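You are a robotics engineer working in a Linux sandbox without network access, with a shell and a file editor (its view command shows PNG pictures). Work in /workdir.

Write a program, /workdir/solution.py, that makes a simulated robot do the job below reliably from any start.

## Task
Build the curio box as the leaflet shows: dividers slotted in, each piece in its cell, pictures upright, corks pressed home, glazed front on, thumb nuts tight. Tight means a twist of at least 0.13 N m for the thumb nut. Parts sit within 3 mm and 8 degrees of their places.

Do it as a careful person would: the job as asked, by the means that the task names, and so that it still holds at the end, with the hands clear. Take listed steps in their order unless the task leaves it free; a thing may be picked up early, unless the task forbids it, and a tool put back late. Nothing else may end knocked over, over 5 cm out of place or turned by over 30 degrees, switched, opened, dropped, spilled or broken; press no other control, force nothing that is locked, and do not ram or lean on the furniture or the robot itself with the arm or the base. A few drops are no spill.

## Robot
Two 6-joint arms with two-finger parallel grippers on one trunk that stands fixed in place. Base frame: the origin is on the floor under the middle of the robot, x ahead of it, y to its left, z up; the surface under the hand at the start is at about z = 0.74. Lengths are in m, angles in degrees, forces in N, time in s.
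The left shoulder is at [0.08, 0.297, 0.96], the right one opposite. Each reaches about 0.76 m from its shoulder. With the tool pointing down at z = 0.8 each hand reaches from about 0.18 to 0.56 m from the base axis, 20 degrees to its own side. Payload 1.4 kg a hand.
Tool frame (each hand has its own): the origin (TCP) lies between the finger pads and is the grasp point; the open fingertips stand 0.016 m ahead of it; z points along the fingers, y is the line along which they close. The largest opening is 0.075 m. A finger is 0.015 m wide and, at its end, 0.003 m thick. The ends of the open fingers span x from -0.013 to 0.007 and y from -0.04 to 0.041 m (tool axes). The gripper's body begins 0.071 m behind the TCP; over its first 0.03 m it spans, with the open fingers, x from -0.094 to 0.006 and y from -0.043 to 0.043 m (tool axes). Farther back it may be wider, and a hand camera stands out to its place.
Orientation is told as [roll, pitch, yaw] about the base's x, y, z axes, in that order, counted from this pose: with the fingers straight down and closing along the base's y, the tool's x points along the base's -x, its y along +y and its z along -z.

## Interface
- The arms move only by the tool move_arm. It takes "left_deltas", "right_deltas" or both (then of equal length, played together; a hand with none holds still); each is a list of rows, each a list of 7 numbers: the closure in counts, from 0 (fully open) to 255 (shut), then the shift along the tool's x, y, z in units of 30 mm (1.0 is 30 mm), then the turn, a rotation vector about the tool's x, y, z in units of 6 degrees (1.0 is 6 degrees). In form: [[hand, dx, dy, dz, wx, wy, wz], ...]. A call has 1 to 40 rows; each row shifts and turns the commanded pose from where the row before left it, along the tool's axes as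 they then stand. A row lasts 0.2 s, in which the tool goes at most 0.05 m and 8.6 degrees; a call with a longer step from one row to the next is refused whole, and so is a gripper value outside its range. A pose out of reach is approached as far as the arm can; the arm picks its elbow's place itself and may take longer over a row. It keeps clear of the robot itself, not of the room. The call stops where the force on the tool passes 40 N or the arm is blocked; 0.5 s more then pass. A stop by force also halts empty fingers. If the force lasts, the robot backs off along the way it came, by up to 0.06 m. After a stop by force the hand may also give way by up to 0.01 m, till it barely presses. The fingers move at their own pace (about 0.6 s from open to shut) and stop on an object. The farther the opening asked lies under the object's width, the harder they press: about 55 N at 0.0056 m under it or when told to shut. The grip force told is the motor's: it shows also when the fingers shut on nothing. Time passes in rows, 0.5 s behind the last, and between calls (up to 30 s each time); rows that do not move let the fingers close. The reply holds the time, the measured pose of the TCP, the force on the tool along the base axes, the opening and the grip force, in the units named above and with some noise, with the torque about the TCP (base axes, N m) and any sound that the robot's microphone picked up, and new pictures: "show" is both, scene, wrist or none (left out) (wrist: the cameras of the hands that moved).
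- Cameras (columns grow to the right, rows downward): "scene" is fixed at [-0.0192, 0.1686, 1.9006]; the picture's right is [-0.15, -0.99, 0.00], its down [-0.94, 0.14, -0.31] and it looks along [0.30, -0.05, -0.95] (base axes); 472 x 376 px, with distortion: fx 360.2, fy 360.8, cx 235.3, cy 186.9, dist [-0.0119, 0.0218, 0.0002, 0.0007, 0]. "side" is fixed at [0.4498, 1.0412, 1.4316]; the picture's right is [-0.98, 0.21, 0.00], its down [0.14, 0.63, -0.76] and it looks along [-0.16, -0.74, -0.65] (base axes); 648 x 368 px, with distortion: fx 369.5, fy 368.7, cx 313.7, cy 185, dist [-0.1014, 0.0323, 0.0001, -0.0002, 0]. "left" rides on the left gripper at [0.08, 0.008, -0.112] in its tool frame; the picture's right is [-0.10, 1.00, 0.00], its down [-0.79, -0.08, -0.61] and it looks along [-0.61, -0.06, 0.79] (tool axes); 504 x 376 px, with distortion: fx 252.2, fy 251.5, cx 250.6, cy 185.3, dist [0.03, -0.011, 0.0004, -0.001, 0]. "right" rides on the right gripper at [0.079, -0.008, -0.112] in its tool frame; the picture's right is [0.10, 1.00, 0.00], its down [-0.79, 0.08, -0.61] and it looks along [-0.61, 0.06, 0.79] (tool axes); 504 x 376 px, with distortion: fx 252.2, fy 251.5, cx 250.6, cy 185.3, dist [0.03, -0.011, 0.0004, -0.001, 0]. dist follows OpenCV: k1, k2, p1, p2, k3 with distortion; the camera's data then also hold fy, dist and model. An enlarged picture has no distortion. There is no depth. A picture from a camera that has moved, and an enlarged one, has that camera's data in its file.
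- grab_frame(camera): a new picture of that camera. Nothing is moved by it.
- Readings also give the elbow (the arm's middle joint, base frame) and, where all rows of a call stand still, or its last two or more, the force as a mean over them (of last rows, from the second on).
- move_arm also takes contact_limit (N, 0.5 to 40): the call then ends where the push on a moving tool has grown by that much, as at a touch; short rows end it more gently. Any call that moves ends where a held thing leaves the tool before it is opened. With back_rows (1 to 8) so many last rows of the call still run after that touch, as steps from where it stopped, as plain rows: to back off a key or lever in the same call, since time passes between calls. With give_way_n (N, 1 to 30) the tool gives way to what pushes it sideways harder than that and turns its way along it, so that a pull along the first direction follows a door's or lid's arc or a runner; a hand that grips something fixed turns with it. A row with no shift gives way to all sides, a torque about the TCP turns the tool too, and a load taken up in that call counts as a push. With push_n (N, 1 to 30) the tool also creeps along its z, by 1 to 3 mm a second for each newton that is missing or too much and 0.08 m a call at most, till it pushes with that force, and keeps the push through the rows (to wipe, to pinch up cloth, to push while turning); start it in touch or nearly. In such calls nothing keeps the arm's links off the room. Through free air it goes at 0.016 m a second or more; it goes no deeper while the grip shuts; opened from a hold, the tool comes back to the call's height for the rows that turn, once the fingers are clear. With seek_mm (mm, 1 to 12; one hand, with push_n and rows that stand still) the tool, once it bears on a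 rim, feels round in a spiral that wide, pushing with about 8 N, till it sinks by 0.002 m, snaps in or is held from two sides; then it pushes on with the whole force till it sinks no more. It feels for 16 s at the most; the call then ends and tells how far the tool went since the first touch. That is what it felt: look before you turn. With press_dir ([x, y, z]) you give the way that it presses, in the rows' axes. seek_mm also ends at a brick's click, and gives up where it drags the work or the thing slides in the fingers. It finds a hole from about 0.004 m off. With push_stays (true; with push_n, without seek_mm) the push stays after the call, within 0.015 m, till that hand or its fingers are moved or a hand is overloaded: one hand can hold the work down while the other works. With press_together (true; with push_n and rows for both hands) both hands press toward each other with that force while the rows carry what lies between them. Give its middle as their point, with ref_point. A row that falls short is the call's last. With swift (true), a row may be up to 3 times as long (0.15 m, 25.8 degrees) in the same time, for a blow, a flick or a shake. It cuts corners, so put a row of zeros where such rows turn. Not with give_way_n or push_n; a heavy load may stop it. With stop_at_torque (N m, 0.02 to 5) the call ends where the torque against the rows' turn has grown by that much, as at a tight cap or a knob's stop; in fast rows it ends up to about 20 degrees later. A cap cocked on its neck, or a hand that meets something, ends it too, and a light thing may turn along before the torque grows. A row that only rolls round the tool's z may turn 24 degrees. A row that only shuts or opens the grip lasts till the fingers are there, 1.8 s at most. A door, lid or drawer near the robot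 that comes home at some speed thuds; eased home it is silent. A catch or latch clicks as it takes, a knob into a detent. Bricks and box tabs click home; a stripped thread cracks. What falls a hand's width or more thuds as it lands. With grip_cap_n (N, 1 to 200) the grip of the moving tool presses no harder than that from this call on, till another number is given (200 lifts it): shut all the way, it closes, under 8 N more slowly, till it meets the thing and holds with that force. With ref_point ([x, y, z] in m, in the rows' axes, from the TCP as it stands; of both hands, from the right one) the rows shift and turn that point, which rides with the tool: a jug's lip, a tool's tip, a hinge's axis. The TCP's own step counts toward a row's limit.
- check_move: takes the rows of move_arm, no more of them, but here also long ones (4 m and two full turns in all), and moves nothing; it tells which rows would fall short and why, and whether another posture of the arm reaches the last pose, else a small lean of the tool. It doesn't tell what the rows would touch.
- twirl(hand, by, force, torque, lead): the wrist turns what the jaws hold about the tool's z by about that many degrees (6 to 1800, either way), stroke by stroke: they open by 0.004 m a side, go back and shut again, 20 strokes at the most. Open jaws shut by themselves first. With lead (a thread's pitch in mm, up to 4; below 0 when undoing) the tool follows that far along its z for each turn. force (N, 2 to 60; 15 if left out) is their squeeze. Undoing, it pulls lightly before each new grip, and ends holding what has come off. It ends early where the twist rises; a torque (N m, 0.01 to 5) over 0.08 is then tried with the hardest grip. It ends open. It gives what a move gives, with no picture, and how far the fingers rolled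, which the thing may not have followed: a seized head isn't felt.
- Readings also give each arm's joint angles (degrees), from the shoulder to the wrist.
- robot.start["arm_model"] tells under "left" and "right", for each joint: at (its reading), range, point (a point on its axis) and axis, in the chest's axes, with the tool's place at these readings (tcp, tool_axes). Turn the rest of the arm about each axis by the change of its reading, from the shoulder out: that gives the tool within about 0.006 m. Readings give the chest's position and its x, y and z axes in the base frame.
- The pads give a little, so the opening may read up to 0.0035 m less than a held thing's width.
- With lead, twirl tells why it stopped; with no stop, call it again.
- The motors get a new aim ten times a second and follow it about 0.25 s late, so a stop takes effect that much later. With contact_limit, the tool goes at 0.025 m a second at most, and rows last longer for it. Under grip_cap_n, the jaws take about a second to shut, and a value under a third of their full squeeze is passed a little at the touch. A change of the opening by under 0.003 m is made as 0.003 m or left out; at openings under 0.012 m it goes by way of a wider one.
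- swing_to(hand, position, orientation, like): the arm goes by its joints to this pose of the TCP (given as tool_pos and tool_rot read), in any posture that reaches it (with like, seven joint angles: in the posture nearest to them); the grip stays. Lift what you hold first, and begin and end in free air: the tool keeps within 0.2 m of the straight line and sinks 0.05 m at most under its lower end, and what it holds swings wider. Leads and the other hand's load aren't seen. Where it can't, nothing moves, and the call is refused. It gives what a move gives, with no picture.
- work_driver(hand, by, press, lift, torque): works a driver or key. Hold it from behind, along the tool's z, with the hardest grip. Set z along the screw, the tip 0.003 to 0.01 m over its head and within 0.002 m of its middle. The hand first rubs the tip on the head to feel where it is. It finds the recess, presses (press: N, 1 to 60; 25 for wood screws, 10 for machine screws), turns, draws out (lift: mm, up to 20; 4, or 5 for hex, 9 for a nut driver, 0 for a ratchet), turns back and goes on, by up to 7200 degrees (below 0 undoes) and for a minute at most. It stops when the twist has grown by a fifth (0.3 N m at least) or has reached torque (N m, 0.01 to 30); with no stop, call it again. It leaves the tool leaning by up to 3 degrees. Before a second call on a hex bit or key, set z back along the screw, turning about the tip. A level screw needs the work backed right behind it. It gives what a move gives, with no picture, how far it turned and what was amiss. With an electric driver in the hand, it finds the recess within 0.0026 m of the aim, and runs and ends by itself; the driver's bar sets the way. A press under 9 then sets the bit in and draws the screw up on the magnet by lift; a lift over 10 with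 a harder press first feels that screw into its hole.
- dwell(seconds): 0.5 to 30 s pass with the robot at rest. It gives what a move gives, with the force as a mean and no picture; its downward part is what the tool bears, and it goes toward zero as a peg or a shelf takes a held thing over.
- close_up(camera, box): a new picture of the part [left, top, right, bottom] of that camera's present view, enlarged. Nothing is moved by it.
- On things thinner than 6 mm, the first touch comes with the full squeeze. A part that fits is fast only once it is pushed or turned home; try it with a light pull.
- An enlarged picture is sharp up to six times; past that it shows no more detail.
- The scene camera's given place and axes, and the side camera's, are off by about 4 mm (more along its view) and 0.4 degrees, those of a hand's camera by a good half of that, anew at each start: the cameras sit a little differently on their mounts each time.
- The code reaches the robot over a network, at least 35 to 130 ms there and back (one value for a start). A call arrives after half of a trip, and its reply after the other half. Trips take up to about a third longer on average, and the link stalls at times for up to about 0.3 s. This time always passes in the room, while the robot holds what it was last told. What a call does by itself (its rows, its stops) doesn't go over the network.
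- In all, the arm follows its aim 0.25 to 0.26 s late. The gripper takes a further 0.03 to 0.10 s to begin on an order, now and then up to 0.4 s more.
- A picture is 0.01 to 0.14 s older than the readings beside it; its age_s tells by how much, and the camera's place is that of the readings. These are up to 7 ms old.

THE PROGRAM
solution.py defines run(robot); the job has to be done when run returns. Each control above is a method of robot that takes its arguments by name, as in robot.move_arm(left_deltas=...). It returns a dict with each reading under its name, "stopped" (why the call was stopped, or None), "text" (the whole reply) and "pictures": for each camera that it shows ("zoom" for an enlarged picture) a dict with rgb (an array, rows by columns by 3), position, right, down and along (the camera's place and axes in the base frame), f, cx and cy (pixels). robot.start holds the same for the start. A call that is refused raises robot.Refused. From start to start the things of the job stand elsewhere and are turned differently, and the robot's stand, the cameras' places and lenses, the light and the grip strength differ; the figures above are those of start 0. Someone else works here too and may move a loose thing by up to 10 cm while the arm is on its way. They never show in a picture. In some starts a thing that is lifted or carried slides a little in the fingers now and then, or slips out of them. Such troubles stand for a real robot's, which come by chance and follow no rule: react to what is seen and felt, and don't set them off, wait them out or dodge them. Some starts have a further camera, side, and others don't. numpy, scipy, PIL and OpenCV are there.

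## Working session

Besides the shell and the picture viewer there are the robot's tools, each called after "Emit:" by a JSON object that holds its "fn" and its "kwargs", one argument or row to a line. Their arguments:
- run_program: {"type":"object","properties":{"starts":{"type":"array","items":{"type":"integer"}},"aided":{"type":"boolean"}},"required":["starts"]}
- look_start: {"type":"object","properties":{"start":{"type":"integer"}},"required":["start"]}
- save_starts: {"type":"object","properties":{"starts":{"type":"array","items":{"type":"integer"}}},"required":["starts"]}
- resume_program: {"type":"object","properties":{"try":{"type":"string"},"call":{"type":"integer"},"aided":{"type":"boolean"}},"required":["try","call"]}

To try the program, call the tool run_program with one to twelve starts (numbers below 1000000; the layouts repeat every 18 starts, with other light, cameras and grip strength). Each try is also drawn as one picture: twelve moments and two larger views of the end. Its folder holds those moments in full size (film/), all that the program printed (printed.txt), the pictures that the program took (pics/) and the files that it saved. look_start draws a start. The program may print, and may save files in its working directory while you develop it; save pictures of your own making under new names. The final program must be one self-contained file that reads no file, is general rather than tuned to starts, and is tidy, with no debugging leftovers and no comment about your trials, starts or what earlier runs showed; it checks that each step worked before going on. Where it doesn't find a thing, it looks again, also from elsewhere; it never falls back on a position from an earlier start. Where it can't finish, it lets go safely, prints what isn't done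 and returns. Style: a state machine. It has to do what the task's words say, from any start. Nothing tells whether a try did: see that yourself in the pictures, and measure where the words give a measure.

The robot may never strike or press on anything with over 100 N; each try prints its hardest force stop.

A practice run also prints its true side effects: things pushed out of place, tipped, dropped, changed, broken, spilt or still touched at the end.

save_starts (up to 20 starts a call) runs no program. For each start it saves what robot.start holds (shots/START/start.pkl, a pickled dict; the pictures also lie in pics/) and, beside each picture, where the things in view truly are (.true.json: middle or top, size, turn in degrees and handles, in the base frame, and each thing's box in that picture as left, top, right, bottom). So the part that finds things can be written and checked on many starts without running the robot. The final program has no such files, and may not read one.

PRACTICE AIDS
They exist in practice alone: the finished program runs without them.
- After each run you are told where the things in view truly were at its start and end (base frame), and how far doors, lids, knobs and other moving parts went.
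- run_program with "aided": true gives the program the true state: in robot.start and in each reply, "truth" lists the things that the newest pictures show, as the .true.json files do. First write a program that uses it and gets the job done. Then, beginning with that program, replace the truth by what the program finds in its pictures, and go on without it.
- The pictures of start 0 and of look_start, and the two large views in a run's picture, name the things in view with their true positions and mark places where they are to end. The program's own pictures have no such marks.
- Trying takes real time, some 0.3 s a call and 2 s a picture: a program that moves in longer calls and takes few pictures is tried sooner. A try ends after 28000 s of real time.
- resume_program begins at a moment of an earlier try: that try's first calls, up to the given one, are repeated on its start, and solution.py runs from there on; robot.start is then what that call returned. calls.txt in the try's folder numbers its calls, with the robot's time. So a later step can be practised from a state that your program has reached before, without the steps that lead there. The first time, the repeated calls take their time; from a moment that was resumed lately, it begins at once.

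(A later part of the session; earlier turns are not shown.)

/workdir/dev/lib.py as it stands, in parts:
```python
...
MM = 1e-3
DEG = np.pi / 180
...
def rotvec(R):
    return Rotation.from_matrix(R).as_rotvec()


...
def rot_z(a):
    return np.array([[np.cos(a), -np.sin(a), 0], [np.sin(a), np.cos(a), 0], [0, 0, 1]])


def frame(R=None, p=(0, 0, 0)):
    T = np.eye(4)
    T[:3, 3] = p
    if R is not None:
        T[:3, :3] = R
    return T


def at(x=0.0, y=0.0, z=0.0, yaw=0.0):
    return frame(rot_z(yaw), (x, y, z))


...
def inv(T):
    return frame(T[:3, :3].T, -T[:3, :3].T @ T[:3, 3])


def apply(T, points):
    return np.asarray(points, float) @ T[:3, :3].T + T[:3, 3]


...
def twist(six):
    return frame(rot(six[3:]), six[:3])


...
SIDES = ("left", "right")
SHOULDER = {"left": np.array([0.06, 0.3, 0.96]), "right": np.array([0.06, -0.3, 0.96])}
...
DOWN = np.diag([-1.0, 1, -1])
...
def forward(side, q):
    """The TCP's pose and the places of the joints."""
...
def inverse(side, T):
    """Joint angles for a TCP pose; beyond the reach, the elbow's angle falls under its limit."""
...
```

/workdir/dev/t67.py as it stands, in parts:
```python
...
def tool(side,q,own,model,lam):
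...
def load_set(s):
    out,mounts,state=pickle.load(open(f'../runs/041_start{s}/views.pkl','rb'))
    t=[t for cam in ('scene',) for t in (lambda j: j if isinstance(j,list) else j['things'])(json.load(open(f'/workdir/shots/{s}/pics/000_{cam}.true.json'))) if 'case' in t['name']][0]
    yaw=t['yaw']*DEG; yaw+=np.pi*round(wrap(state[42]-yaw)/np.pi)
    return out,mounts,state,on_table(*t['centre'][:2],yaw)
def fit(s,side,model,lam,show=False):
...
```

```bash
cd /workdir/dev; cat > t68.py <<'E'
from t67 import *
import t67
print({l:round(fit(1,'left','read',l),2) for l in (.006,.008,.01,.012)},{l:round(fit(1,'left','offs',l),2) for l in (.004,.006,.008,.01)})
fit(1,'left','read',.01,True); fit(17,'left','read',.01,True); fit(4,'right','read',.01,True)
for s in (1,4,16,17):
  for side in SIDES:
    out,mounts,state,C=load_set(s); obs=[o for o in out if o[0]==side and o[3]>.7]
    def errs(x):
        own=mean+x[:20]*sp; E=[]
        for _,q,cam,_ in obs:
            pred=tool(side,q,own,'read',.01)@mounts[side]@twist(own[14:]); D=C@at(yaw=x[20]*.3*DEG)@cam@inv(pred); P=pred[:3,3]+pred[:3,2]*.2
            E.append(np.r_[rot_z(-q[0])@(apply(D,P)-P)/MM,rotvec(D[:3,:3])/DEG])
        return np.array(E)
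    r=least_squares(lambda x:np.r_[(errs(x)/[.6,.6,.6,.15,.15,.15]).ravel(),x],np.zeros(21)); own=mean+r.x[:20]*sp
    q=inverse(side,frame(DOWN,[.4,SHOULDER[side][1],.83]))
    print(s,side,round(r.cost/len(obs),1),own[:14]/MM,'ref err',(tool(side,q,own,'read',.01)[:3,3]-forward(side,q)[0][:3,3])/MM,'max wp',max(o[1][3] for o in obs)/DEG, max(inverse(side,tool(side,o[1],own,'read',.01))[3] for o in obs)/DEG)
print(q/DEG)
E
python3 t68.py
```

```text
2.8256078449251376e-07
{0.006: np.float64(6.1), 0.008: np.float64(4.24), 0.01: np.float64(2.85), 0.012: np.float64(2.64)} {0.004: np.float64(5.12), 0.006: np.float64(4.35), 0.008: np.float64(3.47), 0.01: np.float64(2.75)}
[ -13.1  -11.5   12.6 -150.2    8.7  -66.9    0.8    0.9    4.6  -28.1   10.7    3.1    2.1  -10.7   -1.7   -1.    -0.1   -1.9   -3.6   -2.3]
    119 [ 0.3 -0.4 -0.  -0.  -0.  -0.2]
    109 [-0.2 -0.5  0.3 -0.1  0.1 -0.1]
    93 [0.4 1.5 0.6 0.  0.  0.1]
    80 [-0.1  0.9 -0.1 -0.1  0.1  0.1]
    70 [-0.4 -0.4  0.1  0.1 -0.   0.1]
    63 [ 0.3  0.8 -0.3 -0.  -0.1  0.2]
    54 [ 0.2 -0.8  0.4  0.   0.  -0.1]
    51 [-1.  -0.9 -0.3 -0.  -0.1 -0.1]
    46 [ 0.2  0.4 -0.2 -0.2  0.1  0.1]
    43 [ 0.4  0.3 -0.2 -0.1  0.1  0.2]
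    40 [ 0.4 -0.3  0.2  0.  -0.1 -0.1]
    37 [-1.3 -0.3 -0.4 -0.  -0.1 -0.2]
    34 [ 0.6 -1.2  0.1 -0.1 -0.1 -0.2]
    34 [-0.9 -1.4 -0.4  0.   0.  -0.1]
    27 [ 1.6  0.7  0.7  0.1 -0.   0. ]
    26 [-0.1 -0.2  0.   0.1 -0.1 -0.2]
    39 [-0.4  0.7 -0.4  0.  -0.   0.2]
    43 [-1.7 -0.4 -0.4  0.  -0.  -0.1]
    60 [-0.   1.5 -0.2  0.1 -0.1  0.1]
    103 [ 0.2  0.9  0.3 -0.   0.1  0.1]
[ -2.    3.2  13.1  80.9   5.  -70.9  -0.3   0.7   9.   22.2   4.6  -1.1  -2.1  -4.   -1.5   0.3   3.5  -2.5   2.7   2.5]
    116 [ 0.5 -0.5 -0.   0.   0.2 -0.1]
    108 [ 0.1 -0.6 -0.2 -0.2  0.3 -0. ]
    93 [-0.3  0.1  0.3 -0.2  0.3  0.1]
    77 [-0.6 -0.7  0.6  0.   0.4 -0.1]
    69 [-0.3 -0.5  0.4 -0.   0.1  0.2]
    61 [-0.3 -0.5  0.3 -0.1  0.1 -0.1]
    52 [-0.4 -1.   0.8  0.1  0.3  0. ]
    47 [-1.1 -0.5  0.1  0.1  0.  -0.1]
    47 [ 0.4 -0.2 -0.5  0.1 -0.2 -0.2]
    43 [ 0.6  0.6  0.5  0.  -0.1  0.1]
    39 [ 0.6  1.  -0.2 -0.1 -0.2  0.2]
    36 [ 1.3  1.6  0.1  0.  -0.2  0.1]
    33 [ 0.5 -0.2 -0.6  0.2 -0.3 -0.2]
    35 [ 0.9  0.7 -1.3  0.2 -0.3 -0.1]
    44 [ 1.1  1.1  0.5 -0.   0.1  0.1]
    60 [-1.2  0.1 -0.1  0.   0.1  0. ]
    103 [ 0.1 -0.8  0.1  0.1  0.1 -0. ]
[-13.8 -10.    4.6  90.4 -22.4  -9.3   0.6   0.6   6.2  22.    0.5  -0.8  -1.2  -0.6  -0.3  -0.8   0.6  -1.7   3.2   2.5]
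    120 [ 0.  -0.  -0.3  0.1 -0.1  0.1]
    107 [-0.2  0.2  0.2 -0.   0.  -0.1]
    87 [0.2 0.1 0.4 0.1 0.  0. ]
    78 [-0.  -0.8 -0.2  0.1 -0.   0.1]
    71 [-0.   1.2  0.3  0.  -0.   0.1]
    63 [-0.3  0.7 -0.5  0.   0.1  0. ]
    57 [ 0.1 -1.8 -0.   0.   0.  -0.2]
    49 [ 0.1 -2.2  0.3 -0.   0.  -0.2]
    45 [ 0.1 -0.4  0.3  0.  -0.  -0.1]
    41 [-0.   0.2  0.5 -0.2 -0.   0.1]
    40 [-0.1  0.  -0.2  0.   0.  -0.1]
    37 [-0.1 -0.  -0.3 -0.  -0.1  0. ]
    35 [ 0.  -0.7 -0.3  0.   0.  -0. ]
    37 [ 0.1  2.   0.1 -0.   0.1  0.2]
    44 [ 0.  -0.3 -0.1 -0.1  0.  -0.1]
    62 [-0.3  0.7 -0.2 -0.1 -0.1  0. ]
    102 [-0.   1.  -0.1 -0.  -0.1  0.1]
1 left 2.8 [ -13.1  -11.5   12.6 -150.2    8.7  -66.9    0.8    0.9    4.6  -28.1   10.7    3.1    2.1  -10.7] ref err [ 3.5  2.2 -0. ] max wp 84.89026098069 65.80905108407646
1 right 1.1 [ -9.3 -11.   -5.4  -5.2 -10.8 -18.5   0.7   0.5   6.6  -4.6   2.9  -0.9  -7.3   2.4] ref err [-1.9 -0.2  0.2] max wp 83.60142581220079 82.10725153162373
4 left 2.3 [  3.1   7.1   3.   63.3 -12.2  -5.    0.1   0.5   9.8  15.9  -2.2  -0.1   3.1  -5.8] ref err [-1.6  1.1  1.5] max wp 80.95764656926893 90.57157463488105
4 right 2.2 [-13.8 -10.    4.6  90.4 -22.4  -9.3   0.6   0.6   6.2  22.    0.5  -0.8  -1.2  -0.6] ref err [-2.1 -1.   4.1] max wp 63.5112574496884 76.07156952418428
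16 left 2.3 [ 20.6   0.2  -5.8   0.2  57.7 -45.6   0.6   0.1   9.5  -2.9   3.5  -1.4  14.9 -11. ] ref err [-0.2  0.8  2. ] max wp 84.30303538539472 82.3356633197102
16 right 1.9 [  6.3  -5.3   4.4 -81.5  19.  -13.1   0.6   0.6   6.5 -16.9   0.8   3.1  -6.1  -7.8] ref err [ 1.1 -1.6  1.3] max wp 83.78945424629677 75.84379010381896
17 left 3.9 [ -2.    3.2  13.1  80.9   5.  -70.9  -0.3   0.7   9.   22.2   4.6  -1.1  -2.1  -4. ] ref err [-2.8 -0.3  1.1] max wp 80.42009581765105 90.37704801143758
17 right 1.5 [ 15.9  -9.7   0.8  22.3  48.7 -27.2   0.5   0.6   5.8   6.6   1.9   1.2  -9.8   2.2] ref err [ 0.4 -3.2  2.7] max wp 78.7489415224086 84.6429473197249
[ 0.  31.8 98.9 49.3 -0.   0. ]
```

```bash
cd /workdir; wc -l src/*.py; cat src/p1*.py; cat src/p4*.py
```

```text
   188 src/p1_geometry.py
   326 src/p2_vision.py
   112 src/p3_models.py
   220 src/p4_arm.py
   123 src/p5_space.py
   235 src/p6_parts.py
   166 src/p7_survey.py
   270 src/p8_bench.py
   147 src/p9_insert.py
    91 src/pa_fasten.py
   454 src/pb_job.py
  2332 total
"""Builds the curio box: dividers, jars, corks, reels, picture blocks, glazed front, thumb nuts.

The hand cameras are fitted to a model of the case, which gives the arms' true poses. Each part is
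found, gripped, measured in the fingers, brought over its place, felt in and checked. The job runs
as a state machine (class Job). Lengths are in metres and angles in radians unless named otherwise.
"""
import functools
import itertools
from typing import NamedTuple

import cv2
import numpy as np
from scipy.optimize import linear_sum_assignment
from scipy.spatial import ConvexHull, cKDTree
from scipy.spatial.transform import Rotation

cv2.setNumThreads(1)

MM = 1e-3
DEG = np.pi / 180
TABLE_Z = 0.74
UP = np.array([0.0, 0.0, 1.0])


class Trouble(Exception):
    """A step can't go on as planned."""


# ---------------------------------------------------------------------------------------------
# Poses (4 x 4 matrices)

def rot(vector):
    return cv2.Rodrigues(np.asarray(vector, float))[0]


def rotvec(R):
    return Rotation.from_matrix(R).as_rotvec()


def rot_x(a):
    return np.array([[1, 0, 0], [0, np.cos(a), -np.sin(a)], [0, np.sin(a), np.cos(a)]])


def rot_y(a):
    return np.array([[np.cos(a), 0, np.sin(a)], [0, 1, 0], [-np.sin(a), 0, np.cos(a)]])


def rot_z(a):
    return np.array([[np.cos(a), -np.sin(a), 0], [np.sin(a), np.cos(a), 0], [0, 0, 1]])


def frame(R=None, p=(0, 0, 0)):
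    T = np.eye(4)
    T[:3, 3] = p
    if R is not None:
        T[:3, :3] = R
    return T


def at(x=0.0, y=0.0, z=0.0, yaw=0.0):
    return frame(rot_z(yaw), (x, y, z))


def on_table(x, y, yaw=0.0):
    return at(x, y, TABLE_Z, yaw)


def inv(T):
    return frame(T[:3, :3].T, -T[:3, :3].T @ T[:3, 3])


def apply(T, points):
    return np.asarray(points, float) @ T[:3, :3].T + T[:3, 3]


def shifted(T, offset):
    return frame(T[:3, :3], T[:3, 3] + offset)


def raised(T, height):
    return shifted(T, UP * height)


def twist(six):
    return frame(rot(six[3:]), six[:3])


def untwist(T):
    return np.r_[T[:3, 3], rotvec(T[:3, :3])]


def blend(A, B, share):
    turn = rot(rotvec(A[:3, :3].T @ B[:3, :3]) * share)
    return frame(A[:3, :3] @ turn, A[:3, 3] + (B[:3, 3] - A[:3, 3]) * share)


def yaw_of(T):
    return np.arctan2(T[1, 0] - T[0, 1], T[0, 0] + T[1, 1])


def toward(heading):
    return rot_z(heading)[:, 0]


def levelled(T):
    return on_table(*T[:2, 3], yaw_of(T))


def wrap(angle, period=2 * np.pi):
    return (angle + period / 2) % period - period / 2


def norm(v):
    return np.linalg.norm(v, axis=-1)


def unit(v):
    return v / np.maximum(norm(v), 1e-12)[..., None]


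def gap_xy(A, B):
    return norm(A[:2, 3] - B[:2, 3])


def gap_yaw(A, B):
    return abs(wrap(yaw_of(A) - yaw_of(B)))


# ---------------------------------------------------------------------------------------------
# Arm kinematics. Joints: azimuth, shoulder, elbow, wrist pitch, wrist yaw, roll.

SIDES = ("left", "right")
SHOULDER = {"left": np.array([0.06, 0.3, 0.96]), "right": np.array([0.06, -0.3, 0.96])}
LINKS = np.array([[0.02, 0, 0], [0, 0, 0.264], [0.245, 0, 0.06], [0.074, 0, 0]])
WRIST_TO_TCP = np.array([0.044, 0, 0.1663])
FLANGE = np.array([[0.0, 0, 1], [0, 1, 0], [-1, 0, 0]])
DOWN = np.diag([-1.0, 1, -1])
JOINT_LOW = np.array([-140, -88, 14, -88, -88, -118]) * DEG
JOINT_HIGH = np.array([140, 118, 175, 88, 88, 118]) * DEG


def pointing(yaw, lean, bank=0.0):
    """Tool axes: fingers down, leant toward the heading `yaw`, banked along the closing line."""
    return rot_z(yaw) @ rot_x(bank) @ rot_y(-lean) @ DOWN


def forward(side, q):
    """The TCP's pose and the places of the joints."""
    R = rot_z(q[0])
    places = [SHOULDER[side]]
    for link, pitch in zip(LINKS, (0, q[1], q[2] - np.pi / 2, q[3])):
        R = R @ rot_y(pitch)
        places.append(places[-1] + R @ link)
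    R = R @ rot_z(-q[4]) @ rot_x(q[5]) @ FLANGE
    return frame(R, places[-1] + R @ WRIST_TO_TCP), np.array(places)


def inverse(side, T):
    """Joint angles for a TCP pose; beyond the reach, the elbow's angle falls under its limit."""
    wrist = apply(T, -WRIST_TO_TCP) - SHOULDER[side]
    azimuth = np.arctan2(wrist[1], wrist[0])
    M = rot_z(-azimuth) @ T[:3, :3] @ FLANGE.T
    swing, pitch = -np.arcsin(np.clip(M[1, 0], -1, 1)), np.arctan2(-M[2, 0], M[0, 0])
    rest = (rot_y(pitch) @ rot_z(-swing)).T @ M
    out = np.hypot(wrist[0], wrist[1]) - LINKS[0, 0] - LINKS[3, 0] * np.cos(pitch)
    high = wrist[2] + LINKS[3, 0] * np.sin(pitch)
    upper, fore, span = LINKS[1, 2], norm(LINKS[2]), np.hypot(out, high)
    inner = np.arccos(np.clip((upper**2 + span**2 - fore**2) / (2 * upper * span), -1, 1))
    bend = np.arccos(np.clip((span**2 - upper**2 - fore**2) / (2 * upper * fore), -1, 1))
    shoulder = np.pi / 2 - np.arctan2(high, out) - inner
    elbow = bend + np.arctan2(LINKS[2, 2], LINKS[2, 0]) - 5 * max(span - upper - fore, 0)
    return np.array([azimuth, shoulder, elbow, pitch - shoulder - elbow + np.pi / 2, swing,
                     np.arctan2(rest[2, 1], rest[1, 1])])


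def slack(q):
    """How far the nearest joint is from its limit (the elbow counts less, as it nears its end fast)."""
    room = np.minimum(q - JOINT_LOW, JOINT_HIGH - q)
    room[2] = (room[2] - 6 * DEG) * 0.5
    return room.min()


def gravity_torques(side, q):
    tool, places = forward(side, q)
    centres = np.vstack([(places[1:4] + places[2:5]) / 2, places[4], places[4] + 0.075 * tool[:3, 2]])
    weights = 9.81 * np.array([1.47, 0.98, 0.47, 0.4, 0.65])
    outward = rot_z(q[0])[:, 0]
    return np.array([weights[i:] @ ((centres[i:] - places[i + 1]) @ outward) for i in range(3)])


# ---------------------------------------------------------------------------------------------
# Calibration and arm motion

NO_LOAD = np.zeros((0, 3))


class Calibration:
    """A Kalman filter for what the readings get wrong, and for the place of the case.

    Per arm it holds the joints' offsets and sag, the shift and tilt of the base and the camera's seat.
    """
    PART = {"left": slice(0, 20), "right": slice(20, 40)}

    def __init__(self):
        mean = np.r_[np.zeros(6), np.array([0.03, 0.03, 0.45]) * DEG, np.zeros(11)]
        spread = np.r_[np.array([0.8, 0.6, 0.6, 3, 1.2, 3, 0.02, 0.05, 0.2]) * DEG, np.array([8, 4, 4]) * MM,
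                       np.full(2, 0.7 * DEG), np.full(3, 2.2 * MM), np.full(3, 0.2 * DEG)]
        self.state = np.r_[mean, mean, 0, 0, 0]
        self.covariance = np.diag(np.r_[spread, spread, 0, 0, 0] ** 2)
        self.mounts = {}

    def own(self, side, state=None):
        return (self.state if state is None else state)[self.PART[side]]

    def base(self, side, state=None):
        return frame(None, SHOULDER[side]) @ twist(np.r_[self.own(side, state)[9:14], 0]) @ frame(None, -SHOULDER[side])

    def tool(self, side, q, state=None):
        own = self.own(side, state)
        angles = q + own[:6]
        angles[1:4] += own[6:9] * gravity_torques(side, q)
        return self.base(side, state) @ forward(side, angles)[0]

    def camera(self, side, q, state=None):
        return self.tool(side, q, state) @ self.mounts[side] @ twist(self.own(side, state)[14:])

    def case(self, state=None):
        return on_table(*(self.state if state is None else state)[40:])

    def angles(self, side, pose):
        """The joint readings at which the tool truly has this pose."""
        own, q = self.own(side), inverse(side, inv(self.base(side)) @ pose)
        q[1:4] -= own[6:9] * gravity_torques(side, q)
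        return q - own[:6]

    def loosen_case(self, shift, pose=None):
        if pose is not None:
            self.state[40:] = *pose[:2, 3], yaw_of(pose)
        self.covariance[40:, 40:] += np.diag([shift, shift, shift / 0.15]) ** 2

    def update(self, side, q, fit, body, noise):
        """Takes in the fit of a body whose pose `body(state)` gives. Tells whether it was credible enough for that."""
        camera, axes, expected = self.camera(side, q), fit.axes, inv(body(self.state))

        def apparent(state):
            return untwist(inv(axes) @ camera @ inv(self.camera(side, q, state)) @ body(state) @ expected @ axes)

        seen = untwist(inv(axes) @ fit.pose @ expected @ axes)
        noise = np.linalg.inv(fit.information * 0.3 + 1e-3 * np.eye(6)) + np.diag(noise) ** 2
        used = np.r_[np.arange(40)[self.PART[side]], 40:43]
        state, H = self.state.copy(), np.zeros((6, 43))
        for _ in range(2):
            here = apparent(state)
            H[:, used] = np.array([apparent(state + 1e-5 * step) - here for step in np.eye(43)[used]]).T / 1e-5
            spread = H @ self.covariance @ H.T + noise
            gain = self.covariance @ H.T @ np.linalg.inv(spread)
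            miss = seen - here + H @ (state - self.state)
            state = self.state + gain @ miss
        note("    surprise", np.sqrt(miss @ np.linalg.solve(spread, miss) / 6))  #D
        if miss @ np.linalg.solve(spread, miss) > 6 * 4**2:
            return False
        self.state, self.covariance = state, self.covariance - gain @ spread @ gain.T
        return True


class Arm:
    """One arm, moved and read in true poses. `load` holds points of what it carries, in the tool frame."""
    PLAY = np.array([0.8, 0.6, 0.6, 0.5, 0.8, 0.8]) * DEG
    KEEP_OFF = np.array([2, 2, 5, 1.5, 2, 2]) * DEG
    STIFFNESS = np.array([80.0, 80, 80, 40, 10, 10])

    def __init__(self, robot, side, calibration):
        self.robot, self.side, self.calibration = robot, side, calibration
        self.closure, self.load, self.heard, self.in_step = 0.0, NO_LOAD, 0, True
        self.take(robot.start)
        self.command = self.reading
        calibration.mounts[side] = inv(self.reading) @ Picture(robot.start["pictures"][side]).pose

    def take(self, reply):
        roll, pitch, yaw = np.array(reply[self.side + "_tool_rot"]) * DEG
        self.reading = frame(rot_z(yaw) @ rot_y(pitch) @ rot_x(roll) @ DOWN, reply[self.side + "_tool_pos"])
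        self.q = inverse(self.side, self.reading)
        self.width = reply[self.side + "_width"]
        self.force = np.array(reply[self.side + "_ft_force"])
        self.torque = np.array(reply[self.side + "_wrist_torque"])
        self.reply = reply

    @property
    def pose(self):
        return self.calibration.tool(self.side, self.q)

    @property
    def camera(self):
        return self.calibration.camera(self.side, self.q)

    def angles(self, pose):
        return self.calibration.angles(self.side, pose)

    def as_read(self, pose):
        return forward(self.side, self.angles(pose))[0]

    def paced(self, start, goal):
        """The poses, one a row, on the way between two joint readings. A nearly straight elbow moves slowly."""
        shares = np.linspace(0, 1, 2 + int(np.abs(goal - start).max() / (4 * DEG)))
        path = start + (goal - start) * shares[:, None]
        ways = np.array([untwist(inv(a) @ b) for a, b in itertools.pairwise(forward(self.side, q)[0] for q in path)])
        elbow = np.abs(np.diff(path[:, 2])) / (np.interp(path[1:, 2] / DEG, (45, 85), (2.5, 6)) * DEG)
        rows = np.r_[0, np.cumsum(np.max([norm(ways[:, :3]) / 0.045, norm(ways[:, 3:]) / (7.8 * DEG), elbow], axis=0) + 1e-6)]
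        return [forward(self.side, start + (goal - start) * share)[0]
                for share in np.interp(np.linspace(0, rows[-1], int(rows[-1]) + 2)[1:], rows, shares)]

    def swing(self, *waypoints, pause=0, **options):
        """Goes by the joints through these joint readings, each kept inside the limits."""
        steps = []
        for q in waypoints:
            for pose in self.paced(inverse(self.side, self.command), np.clip(q, JOINT_LOW + self.KEEP_OFF, JOINT_HIGH - self.KEEP_OFF)):
                steps.append(untwist(inv(self.command) @ pose))
                self.command = pose
        rows = [[float(v) for v in (self.closure, *step[:3] / 0.03, *step[3:] / (6 * DEG))]
                for step in steps + [np.zeros(6)] * pause]
        for first in range(0, len(rows), 40):
            self.take(self.robot.move_arm(**{self.side + "_deltas": rows[first:first + 40]}, **options))
            self.heard += self.reply["text"].count("heard: snap")
            if self.reply["stopped"] or "out of reach" in self.reply["text"]:
                self.command, self.in_step = self.reading, False
                raise Trouble(f"the {self.side} arm stopped: {self.reply['stopped'] or 'it fell short'}")

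    def send(self, poses, **options):
        """Goes through these poses (as read)."""
        self.swing(*(inverse(self.side, pose) for pose in poses), **options)

    def get_in_step(self):
        """After a stop the robot's commanded pose is only roughly known; an absolute move sets it anew."""
        roll, pitch, yaw = Rotation.from_matrix(self.command[:3, :3] @ DOWN).as_euler("xyz", degrees=True)
        self.take(self.robot.swing_to(hand=self.side, position=self.command[:3, 3].tolist(), orientation=[roll, pitch, yaw]))
        self.in_step = True

    def line(self, *targets, step=40 * MM, turn=7 * DEG, **options):
        """Goes straight through these true poses."""
        poses, last = [], self.command
        for target in map(self.as_read, targets):
            way = untwist(inv(last) @ target)
            count = int(max(norm(way[:3]) / step, norm(way[3:]) / turn)) + 1
            poses += [blend(last, target, (k + 1) / count) for k in range(count)]
            last = target
        self.send(poses, **options)

    def nudge(self, target, gain=1.0, **options):
        """Moves the command by what the tool lacks of this true pose."""
        lack = untwist(inv(self.reading) @ self.as_read(target)) * gain
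        count = int(max(norm(lack[:3]) / 0.01, norm(lack[3:]) / (4 * DEG))) + 1
        self.send([self.command @ twist(lack * (k + 1) / count) for k in range(count)], **options)

    def settle(self, target, across=0.8 * MM, height=1.5 * MM, tries=5):
        for _ in range(tries):
            if gap_xy(self.pose, target) < across and abs(self.pose[2, 3] - target[2, 3]) < height:
                break
            self.nudge(target, 0.8)

    def come_down(self, target, bias):
        """Backs off and comes down to the pose, with the joints' play taken up the same way each time."""
        high, middle, low = (self.angles(raised(target, height)) + bias for height in (0.01, 0.004, 0))
        way = np.sign(low - high)
        way[[0, 4, 5]] = 1
        back = high - way * self.PLAY
        self.swing(inverse(self.side, raised(self.command, 0.008)), back, back, high, high, middle, low)

    def sink(self, depth, rows=3):
        self.send([raised(self.command, -depth * (k + 1) / rows) for k in range(rows)])

    def wiggle(self, radius, turns=2):
        """Circles about the command, wider where the arm is softer."""
        ring = [[radius * np.cos(a), (radius + 1.5 * MM) * np.sin(a), 0] for a in np.arange(6 * turns) * np.pi / 3]
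        self.send([shifted(self.command, rot_z(self.q[0]) @ offset) for offset in ring] + [self.command])

    def leaning(self, q, point, force):
        """The joint command that makes a point of the tool, held up at these joint readings, bear with this force."""
        here = apply(forward(self.side, q)[0], point)
        slopes = np.array([apply(forward(self.side, q + 1e-5 * step)[0], point) - here for step in np.eye(6)]) / 1e-5
        return q + slopes @ force / self.STIFFNESS

    def jaws(self, width, **options):
        self.closure = float(np.clip(255 * (1 - width / 0.075), 0, 255))
        self.swing(pause=1, **options)

    def hand(self, tool=None, margin=1.5):
        """The hand as a body that hides things."""
        return self.pose if tool is None else tool, finger_models(round(self.width / MM), UNKNOWN, margin) + [PALM]

    def picture(self):
        picture = Picture(self.robot.grab_frame(camera=self.side)["pictures"][self.side])
        picture.pose = self.camera
        return picture


def enlarged(robot, camera, whole, low, high):
    """A part of a camera's view, with its pose carried over from the whole picture."""
    picture = Picture(robot.close_up(camera=camera, box=[int(round(v)) for v in (*low, *high)])["pictures"]["zoom"])
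    picture.pose = whole.pose @ inv(whole.told) @ picture.told
    return picture


def close_up(robot, camera, whole, points):
    """An enlarged picture that holds these points."""
    pixels = np.clip(whole.pixels(points), 0, whole.size)
    half = whole.size / 2 * np.clip((np.ptp(pixels, axis=0) / whole.size).max(), 1 / 6, 1)
    middle = np.clip((pixels.min(0) + pixels.max(0)) / 2, half, whole.size - half)
    return enlarged(robot, camera, whole, middle - half, middle + half)
```

```bash
cd /workdir; cat src/p5*.py; cat src/p6*.py
```

```text
# ---------------------------------------------------------------------------------------------
# Free space

class Terrain:
    """A height map of what stands on the table, widened by several margins."""
    MARGINS = (1, 2, 4, 7, 12)
    ORIGIN, SHAPE = np.array([0.0, -0.8]), (1000, 1700)

    def __init__(self, bodies, leaflet=on_table(0.8, 0), wall=0.9):
        heights = np.zeros(self.SHAPE, np.uint8)
        footprints = [apply(pose, solid.corners()) for pose, solids in bodies for solid in solids]
        footprints += [apply(leaflet, block_hull((x, 200), (-215, 215), (0, (x + 4) * 1.73)).corners())
                       for x in range(0, 150, 4)]
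        for corners in sorted(footprints, key=lambda corners: corners[:, 2].max()):
            outline = cv2.convexHull(np.round((corners[:, :2] - self.ORIGIN)[:, ::-1] / MM * 8).astype(np.int32))
            cv2.fillConvexPoly(heights, outline, min((corners[:, 2].max() - TABLE_Z) / MM, 255), shift=3)
        heights[:165, 360:1240] = 123
        for shoulder in SHOULDER.values():
            cv2.circle(heights, np.round((shoulder[:2] - self.ORIGIN)[::-1] / MM).astype(int).tolist(), 64, 254, -1)
        heights[int(wall / MM):] = 255
        self.maps = [cv2.dilate(heights, cv2.getStructuringElement(cv2.MORPH_ELLIPSE, (2 * m + 1, 2 * m + 1)))
                     for m in self.MARGINS]

    def clearance(self, points, least=0):
        """The widest margin, in mm, by which all points stay beside what is higher than they are."""
        i, j = np.clip(np.round((points[:, :2] - self.ORIGIN) / MM), 0, np.subtract(self.SHAPE, 1)).astype(int).T
        height = np.minimum((points[:, 2] - TABLE_Z) / MM, 255)
        for margin, heights in list(zip(self.MARGINS, self.maps))[::-1]:
            if margin >= least and (height > heights[i, j]).all():
                return margin
        return 0

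    def shows(self, eye, point):
        """Whether the line of sight passes over everything."""
        return self.clearance(np.linspace(point, eye, 40)) > 0


@functools.lru_cache(maxsize=None)
def hand_points(width_mm):
    """Points on the hand in the tool frame; those far from the fingertips stand out by a margin."""
    fingers = np.vstack([hull.edges()[0] for hull in finger_models(width_mm)])
    fingers[:, 0] *= np.where((fingers[:, 0] < 0) & (fingers[:, 2] < 0), 1.18, 1)
    points = [fingers[fingers[:, 2] > -30 * MM], fingers[::6]]
    points += [part for hull in (PALM, WRIST, CAMERA) for part in (hull.edges()[0], hull.corners())]
    return np.vstack(points)


def arm_points(side, q):
    """Points under the forearm and the wrist."""
    places = forward(side, q)[1]
    spine = np.vstack([np.linspace(places[2], places[3], 6), places[4]])
    return (spine[:, None] + 0.035 * np.array([[1, 0, -1], [-1, 0, -1], [0, 1, -1], [0, -1, -1]])).reshape(-1, 3)


def body_points(arm, q):
    """Points on the hand, its load and the arm at these joint readings."""
    hand = np.vstack([hand_points(int(arm.width / MM))[::3], arm.load])
    return np.vstack([apply(arm.calibration.tool(arm.side, q), hand), arm_points(arm.side, q)])


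def arm_body(arm):
    """The whole arm as a body that hides things."""
    places = forward(arm.side, arm.q)[1]
    cube = block_hull(*[(-45, 45)] * 3).corners()
    links = [Hull(np.vstack([a + cube, b + cube]) / MM) for a, b in zip(places[1:], places[2:])]
    return np.eye(4), links + [Posed(arm.pose, solid) for solid in arm.hand()[1] + [WRIST, CAMERA]]


def plan_swing(arm, goal, terrain, other):
    """Joint waypoints from where the arm is to `goal`, drawn back as far as it takes to pass freely."""
    others = cKDTree(body_points(other, other.q))

    def free(a, b):
        count = int(np.abs(b - a).max() / (3 * DEG)) + 2
        for k in range(1, count):
            q = a + (b - a) * k / count
            room = 15 * MM * min(1.0, np.abs(q - arm.q).max() / (12 * DEG), np.abs(q - goal).max() / (12 * DEG))
            world = body_points(arm, q)
            if others.query(world[::4], distance_upper_bound=0.04)[0].min() < 0.04:
                return False
            if not terrain.clearance(world - UP * room, least=7 if room > 14 * MM else 1):
                return False
        return True

    def retreats(q):
        """Places to draw back to from these joint readings: straight up, or by the shoulder."""
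        up = [inverse(arm.side, raised(forward(arm.side, q)[0], height)) for height in (0.04, 0.08, 0.13)]
        back = [np.clip(q + angle * DEG * np.array([0, -1, 0.45, 0.4, 0, 0]), JOINT_LOW + 0.1, JOINT_HIGH - 0.1)
                for angle in (12, 24, 40, 60)]
        return [q] + [via for via in up + back if slack(via) > 2 * DEG and free(q, via)]

    if free(arm.q, goal):
        return [goal]
    routes = [[arm.q, a, b, goal] for a, b in itertools.product(retreats(arm.q), retreats(goal))]
    for _, a, b, _ in sorted(routes, key=lambda route: np.abs(np.diff(route, axis=0)).max(1).sum()):
        if free(a, b):
            return [via for via in (a, b) if via is not arm.q and via is not goal] + [goal]
    return None


def looking_at(arm, point, axes, distance, row=-0.25):
    """The tool pose with these axes that shows the point over the fingertips."""
    mount = arm.calibration.mounts[arm.side]
    return frame(axes, point - axes @ apply(mount, np.array([0, row, 1]) * distance))


def bearing(side, point):
    return np.arctan2(point[1] - SHOULDER[side][1], point[0] - SHOULDER[side][0])


def viewpoints(arms, points, terrain):
    """Arms and tool poses whose camera shows these points, the best first."""
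    middle, options = points.mean(0), []
    for arm, yaw, lean, distance in itertools.product(arms, (0, -25, 25, -50, 50), (25, 10, 40, 55), (0.2, 0.27, 0.36)):
        pose = looking_at(arm, middle, pointing(bearing(arm.side, middle) + yaw * DEG, lean * DEG), distance)
        q = arm.angles(pose)
        if slack(q) > 4 * DEG and terrain.clearance(body_points(arm, q) - UP * 0.025, 12):
            eye = (pose @ arm.calibration.mounts[arm.side])[:3, 3]
            seen = np.mean([terrain.shows(eye, point) for point in points])
            options.append((seen - distance + 0.5 * unit(eye - middle)[2] - 0.1 * abs(q[0]), arm, pose))
    return [option[1:] for option in sorted(options, key=lambda option: -option[0])]


# ---------------------------------------------------------------------------------------------
# The parts, and ways to grip and move them

HOVER, RELEASE = 45 * MM, 7 * MM
ROUND = np.arange(24) * 15 * DEG
LEANS = np.array([20, 10, 30, 0, 40, -10, 48, -20]) * DEG
FINGERTIP = np.array([5, 0, 16]) * MM
NUT_OPENING, NUT_CAUGHT, NUT_SEATED, CORK_HOME = 32 * MM, 53.1, 48.4, 23.5


class Part:
    """One piece of the kit. `goal` is its pose in the case, `entry` the height at which it meets its seat,
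    `tips` how far over its foot the fingertips stay, and `turns` the turns that leave it the same."""

    def __init__(self, name, solids, goal, entry, tips, widths, turns, bulk=None):
        self.name, self.kind, self.solids, self.bulk = name, name.split()[-1], solids, bulk or solids
        self.goal, self.entry, self.tips = at(*np.array(goal[:3]) * MM, *goal[3:]), entry * MM, tips * MM
        self.widths, self.turns = np.array(widths) * MM, turns
        self.small = self.kind not in ("divider", "front")
        self.points = np.vstack([solid.corners() for solid in self.bulk])
        self.outline = self.points[::4] if self.small else np.vstack([solid.edges(np.ones(3))[0] for solid in solids])[::4]
        self.middle = (self.points.min(0) + self.points.max(0)) / 2
        self.pose, self.placed, self.done, self.tries = None, False, False, 0

    def width(self, grip):
        return grip[:2, 1] ** 2 @ self.widths / norm(grip[:2, 1]) ** 2

    def opening(self, grip):
        """How wide the jaws come down on it."""
        return self.width(grip) + 14 * MM * (1 + abs(grip[2, 1]))

    def around(self, pose, factor):
        return apply(pose, (self.points - self.middle) * factor + self.middle)

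    def grips(self, banks=(0, -4, 4)):
        """Ways to hold it: how little each is liked, the tool's pose in the part's frame as it closes, and the
        pose that it has afterwards. These differ where a banked hand takes a divider that then tips into line."""
        yaws = np.arange(4) * np.pi / 2 if self.kind == "block" else [0.0]
        shifts = np.array([0, -0.25, 0.25, -0.5, 0.5, -0.72, 0.72]) * self.points[:, 0].max()
        for yaw, lean, shift, bank in itertools.product(yaws, LEANS, *((shifts, banks) if self.kind == "divider" else ([0], [0]))):
            cost = ((lean - 15 * DEG) / (25 * DEG)) ** 2 + (shift / 0.04) ** 2 + 0.3 * (len(yaws) > 1 and np.cos(yaw) > 0.5)
            grip, pivot = grip_at(yaw, lean, self.tips, shift), at(z=self.tips + 5 * MM)
            yield cost + abs(bank) / 2, pivot @ frame(rot_x(bank * DEG)) @ inv(pivot) @ grip, grip


def grip_at(yaw, lean, tips, shift=0.0):
    """The tool over a point on the x axis, with the lowest corner of its fingertips at the height `tips`."""
    axes = pointing(yaw, lean)
    height = tips + 5 * MM * np.cos(lean) + 6 * MM * abs(np.sin(lean))
    return frame(axes, np.array([shift, 0, height]) - axes[:, 2] * 11 * MM)


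def kit():
    """The parts in the leaflet's order."""
    both = np.array([0, np.pi])
    parts = [Part("long divider", LONG_DIVIDER, (0, 0, FLOOR), RIM, 22, (3, 3), both)]
    parts += [Part("short divider", SHORT_DIVIDER, (x, 0, FLOOR, np.pi / 2), RIM, 22, (3, 3), both) for x in (-64, 0, 64)]
    parts += [Part(f"{name} jar", jar_model(colour), (*CELLS[f"{name} jar"], FLOOR), SEAT_TOP, 8, (28, 28), ROUND, GLASS)
              for name, colour in PIGMENT.items()]
    parts += [Part("cork", CORK, (*CELLS[f"{name} jar"], CORK_HOME + 1.7), FLOOR + 23, 8, (23, 23), ROUND)
              for name in PIGMENT]
    parts += [Part(f"{name} reel", reel_model(colour), (*CELLS[f"{name} reel"], FLOOR), PEG_TOP, 10, (25, 25), ROUND)
              for name, colour in THREAD.items()]
    parts += [Part(f"{name} block", [slab(30, 40, 0, 26, colour, dim(colour, 0.65), step=2 * MM)],
                   (*CELLS[f"{name} block"], FLOOR), SEAT_TOP, 10, (30, 40), [0.0]) for name, colour in PAINT.items()]
    parts += [Part("glazed front", FRONT, (0, 0, RIM), STUD_TOP, 11, (20, 20), both)]
    parts += [Part("thumb nut", NUT, (x, y, NUT_CAUGHT), STUD_TOP, 4.5, (20, 20), ROUND) for x, y in STUDS]
    return parts


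def strain(arm, pose, opening, terrain, rise=HOVER):
    """How awkward it is to come down to this tool pose with this opening; infinite where it can't be done."""
    q = arm.angles(pose)
    room = slack(q)
    room = min(room, slack(arm.angles(raised(pose, rise)))) if room > 3 * DEG else room
    if room < 3 * DEG:
        return np.inf
    clearance = terrain.clearance(np.vstack([apply(pose, hand_points(int(opening / MM))), arm_points(arm.side, q)]))
    return 15 * DEG / room + 5 / clearance + 0.3 * q[5] ** 2 + q[0] ** 4 if clearance else np.inf


def easiest(arm, poses, opening, terrain):
    return min(((strain(arm, pose, opening, terrain), pose) for pose in poses), key=lambda option: option[0])


def stroke(arm, nut, grip, terrain):
    """The cost of screwing down a nut with this grip, the tool's pose as a stroke begins, and the stroke's angle."""
    ahead = bearing(arm.side, nut[:3, 3]) + np.arctan2(grip[0, 1], grip[1, 1])
    poses = [at(*nut[:3, 3], ahead + a * DEG) @ grip for a in range(100, -101, -10)]
    good = "".join("x" if strain(arm, pose, NUT_OPENING, terrain, 0.03) < 5.5 else " " for pose in poses)
    longest = max(good.split(" "), key=len)
    if len(longest) < 5:
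        return np.inf, poses[0], 0.0
    return 60 / (len(longest) - 1) - 3, poses[good.index(longest)], (len(longest) - 1) * 10 * DEG


class Route(NamedTuple):
    """One handling of a part: the tool's pose in the part's frame as it takes hold and afterwards, and the part's
    pose at the end. The `deed` is to "insert" it, to "stage" it on its way there, to "drag" it nearer, or to "shift"
    the rack by it."""
    cost: float
    deed: str
    arm: Arm
    touch: np.ndarray
    grip: np.ndarray
    end: np.ndarray = None


def cheapest(routes):
    return min((route for route in routes if route.cost < np.inf), key=lambda route: route.cost, default=None)


def nearest_arm(arms, pose):
    return min(arms, key=lambda arm: norm(pose[:2, 3] - SHOULDER[arm.side][:2]))


class Router:
    """Finds the easiest way to get a part from where it is to its goal."""
    EASY, DETOUR = 9.0, 4.0

    def __init__(self, arms, part, goal, terrain):
        self.part, self.terrain = part, terrain
        self.ways = [(arm, *grip) for arm in arms for grip in part.grips()]
        ends = {}
        for arm, _, _, grip in self.ways:
            if (arm, grip.tobytes()) not in ends:
                ends[arm, grip.tobytes()] = (stroke(arm, goal, grip, terrain)[:2] if part.kind == "nut"
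                                             else self.reach(arm, goal, grip, part.width(grip) + RELEASE))
        self.ends = [ends[arm, grip.tobytes()] for arm, _, _, grip in self.ways]

    def reach(self, arm, pose, grip, opening=None):
        poses = [pose @ at(yaw=turn) @ grip for turn in self.part.turns]
        return easiest(arm, poses, opening or self.part.opening(grip), self.terrain)

    def picks(self, pose):
        """For each way of holding, the route that lifts the part from this pose and leads nowhere yet."""
        routes = []
        for arm, cost, touch, grip in self.ways:
            effort, tool = self.reach(arm, pose, touch)
            if effort < np.inf and self.part.small:
                eye = (raised(tool, HOVER) @ arm.calibration.mounts[arm.side])[:3, 3]
                effort += 5 * (not self.terrain.shows(eye, apply(pose, self.part.middle)))
            turn = inv(pose) @ tool @ inv(touch)
            routes.append(Route(cost + effort, "insert", arm, turn @ touch, turn @ grip))
        return routes

    def best(self, pose, stages):
        """The best route from this pose, by way of one of the `stages` if need be; None if there is none."""
        picks = self.picks(pose)
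        best = min((pick._replace(cost=pick.cost + cost, end=tool @ inv(pick.grip)) for pick, (cost, tool) in zip(picks, self.ends)),
                   key=lambda route: route.cost)
        firsts = sorted((pick for pick in picks if pick.cost < np.inf), key=lambda pick: pick.cost)[:4 if self.part.small else None]
        lasts = sorted(((way[1] + end[0], way[0], way[3]) for way, end in zip(self.ways, self.ends)
                        if end[0] < np.inf and np.allclose(way[2], way[3])), key=lambda last: last[0])[:4]
        for stage in stages if best.cost > self.EASY and firsts and lasts else ():
            rest = self.DETOUR + 3 * gap_xy(stage, pose) + min(
                cost + self.reach(arm, stage, grip)[0] for cost, arm, grip in lasts)
            for first in firsts:
                if first.cost + rest < best.cost:
                    cost, tool = self.reach(first.arm, stage, first.grip)
                    if first.cost + cost + rest < best.cost:
                        best = first._replace(cost=first.cost + cost + rest, deed="stage", end=tool @ inv(first.grip))
        return cheapest([best])


def plan_drag(arms, part, pose, router):
    """The best way to draw a part nearer with the shut fingertips on its far edge; None if there is none."""
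    arm = nearest_arm(arms, pose)
    ahead, rim = bearing(arm.side, pose[:3, 3]), apply(frame(pose[:3, :3]), part.points)
    rim = rim[rim[:, 2] > rim[:, 2].max() - 0.5 * MM]
    sides = ConvexHull(rim[:, :2]).equations
    footprint = apply(pose, np.vstack([solid.edges(np.ones(3))[0] for solid in part.bulk]) * [1, 1, 0] + 2 * MM * UP)
    options = []
    for aside, length in itertools.product((0, -20, 20, -40, 40, -60, 60), (0.02, 0.035, 0.05, 0.07)):
        back = toward(ahead + aside * DEG)
        if not all(router.terrain.clearance(footprint - back * gone, 4) for gone in np.arange(0.01, length + 0.005, 0.005)):
            continue
        end = shifted(pose, -back * length)
        later = min(12 + 100 * (norm(end[:2, 3] - SHOULDER[arm.side][:2]) - 0.6), *(pick.cost for pick in router.picks(end)))
        edge = 1 / np.max(sides[:, :2] @ back[:2] / -sides[:, 2])
        for lean, roll, overhang in itertools.product((45, 52, 58, 63, 68), (-60, 60, -90, 90), (4 * MM, -7 * MM)):
            axes = pointing(ahead, lean * DEG) @ rot_z(roll * DEG)
            contact = np.array([6.5 * MM * (abs(roll) < 80), -np.sign(roll) * 2.5 * MM, 14 * MM - max(overhang, 0)])
            tool = frame(axes, pose[:3, 3] + back * (edge + min(overhang, 0)) + UP * rim[0, 2] - axes @ contact)
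            effort = max(strain(arm, shifted(tool, -back * gone), 0, router.terrain, 0.03) for gone in (0, length / 2, length))
            if overhang > 0 or part.kind != "jar":
                cost = later + effort + 3 * (overhang < 0) + (aside / 40) ** 2 + 20 * length
                options.append(Route(cost, "drag", arm, inv(pose) @ tool, inv(pose) @ tool, end))
    return cheapest(options)


def astray(pose, home, share=1.0):
    return gap_xy(pose, home) > 0.043 * share or gap_yaw(pose, home) > 26.5 * DEG * share


def plan_shift(arms, bench, handle, wanted):
    """The least move of the rack after which the dividers, or at least a `wanted` one, can be lifted straight out;
    None if there is none. The last divider has to leave the rack near its home."""
    arm, stock, terrain = nearest_arm(arms, bench.rack), bench.stock(), bench.terrain(rack=False)
    outline = RACK[0].edges(None)[0] * [1, 1, 0] + 2 * MM * UP
    spare = at(*toward(bearing(arm.side, bench.rack[:3, 3])) * 6 * MM)
    holds, beside = {}, {part: Terrain([(bench.rack, RACK)] + [(other.pose, other.bulk) for other in stock if other is not part])
                         for part in stock}
    for part in stock:
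        routers = [Router([arm], part, bench.case @ twin.goal, terrain) for twin in bench.parts if twin.name == part.name and not twin.done]
        ways = [way for way, *ends in zip(routers[0].ways, *(router.ends for router in routers)) if min(end[0] for end in ends) < np.inf]
        tools = (part.pose @ at(yaw=turn) @ way[2] for way in ways for turn in part.turns)
        holds[part] = [inv(bench.rack) @ tool for tool in tools if beside[part].clearance(apply(tool, hand_points(18)), 2)]

    @functools.lru_cache(maxsize=None)
    def frees(move, part):
        return any(strain(arm, spare @ racks[move] @ hold, 18 * MM, terrain) < np.inf for hold in holds[part])

    def distance(rack):
        return (sum(share * (gap_xy(rack, pose) + 0.09 * gap_yaw(rack, pose)) for share, pose in ((1, bench.rack), (0.5, bench.home)))
                + 0.08 * astray(rack, bench.home, 0.91))

    racks = sorted((shifted(bench.home, [x * MM, y * MM, 0]) @ at(yaw=turn * DEG)
                    for x in range(-91, 8, 7) for y in range(-60, 61, 15) for turn in range(-48, 49, 4)), key=distance)
    racks = [rack for rack in racks if len(stock) > 1 or not astray(rack, bench.home, 0.91)]
    for (need, parts), (move, rack) in itertools.product(((all, stock), (any, wanted)), enumerate(racks)):
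        path = [blend(bench.rack, rack, share) for share in np.linspace(1, 0, 7)]
        if all(terrain.clearance(apply(pose, outline), 4) for pose in path[:-2]) and need(frees(move, part) for part in parts):
            seats, options = [pose @ inv(bench.rack) @ handle.pose for pose in path[::3]], []
            for (cost, touch, grip), turn in itertools.product(handle.grips(range(-28, 29, 7)), handle.turns):
                touch, grip = at(yaw=turn) @ touch, at(yaw=turn) @ grip
                for seat in seats:
                    cost += strain(arm, seat @ touch, handle.opening(touch), terrain) / 3 if cost < np.inf else 0
                if cost < np.inf and beside[handle].clearance(apply(handle.pose @ touch, hand_points(int(handle.opening(touch) / MM))), 2):
                    options.append(Route(cost, "shift", arm, touch, grip, seats[0]))
            if options:
                return cheapest(options)
    return None
```

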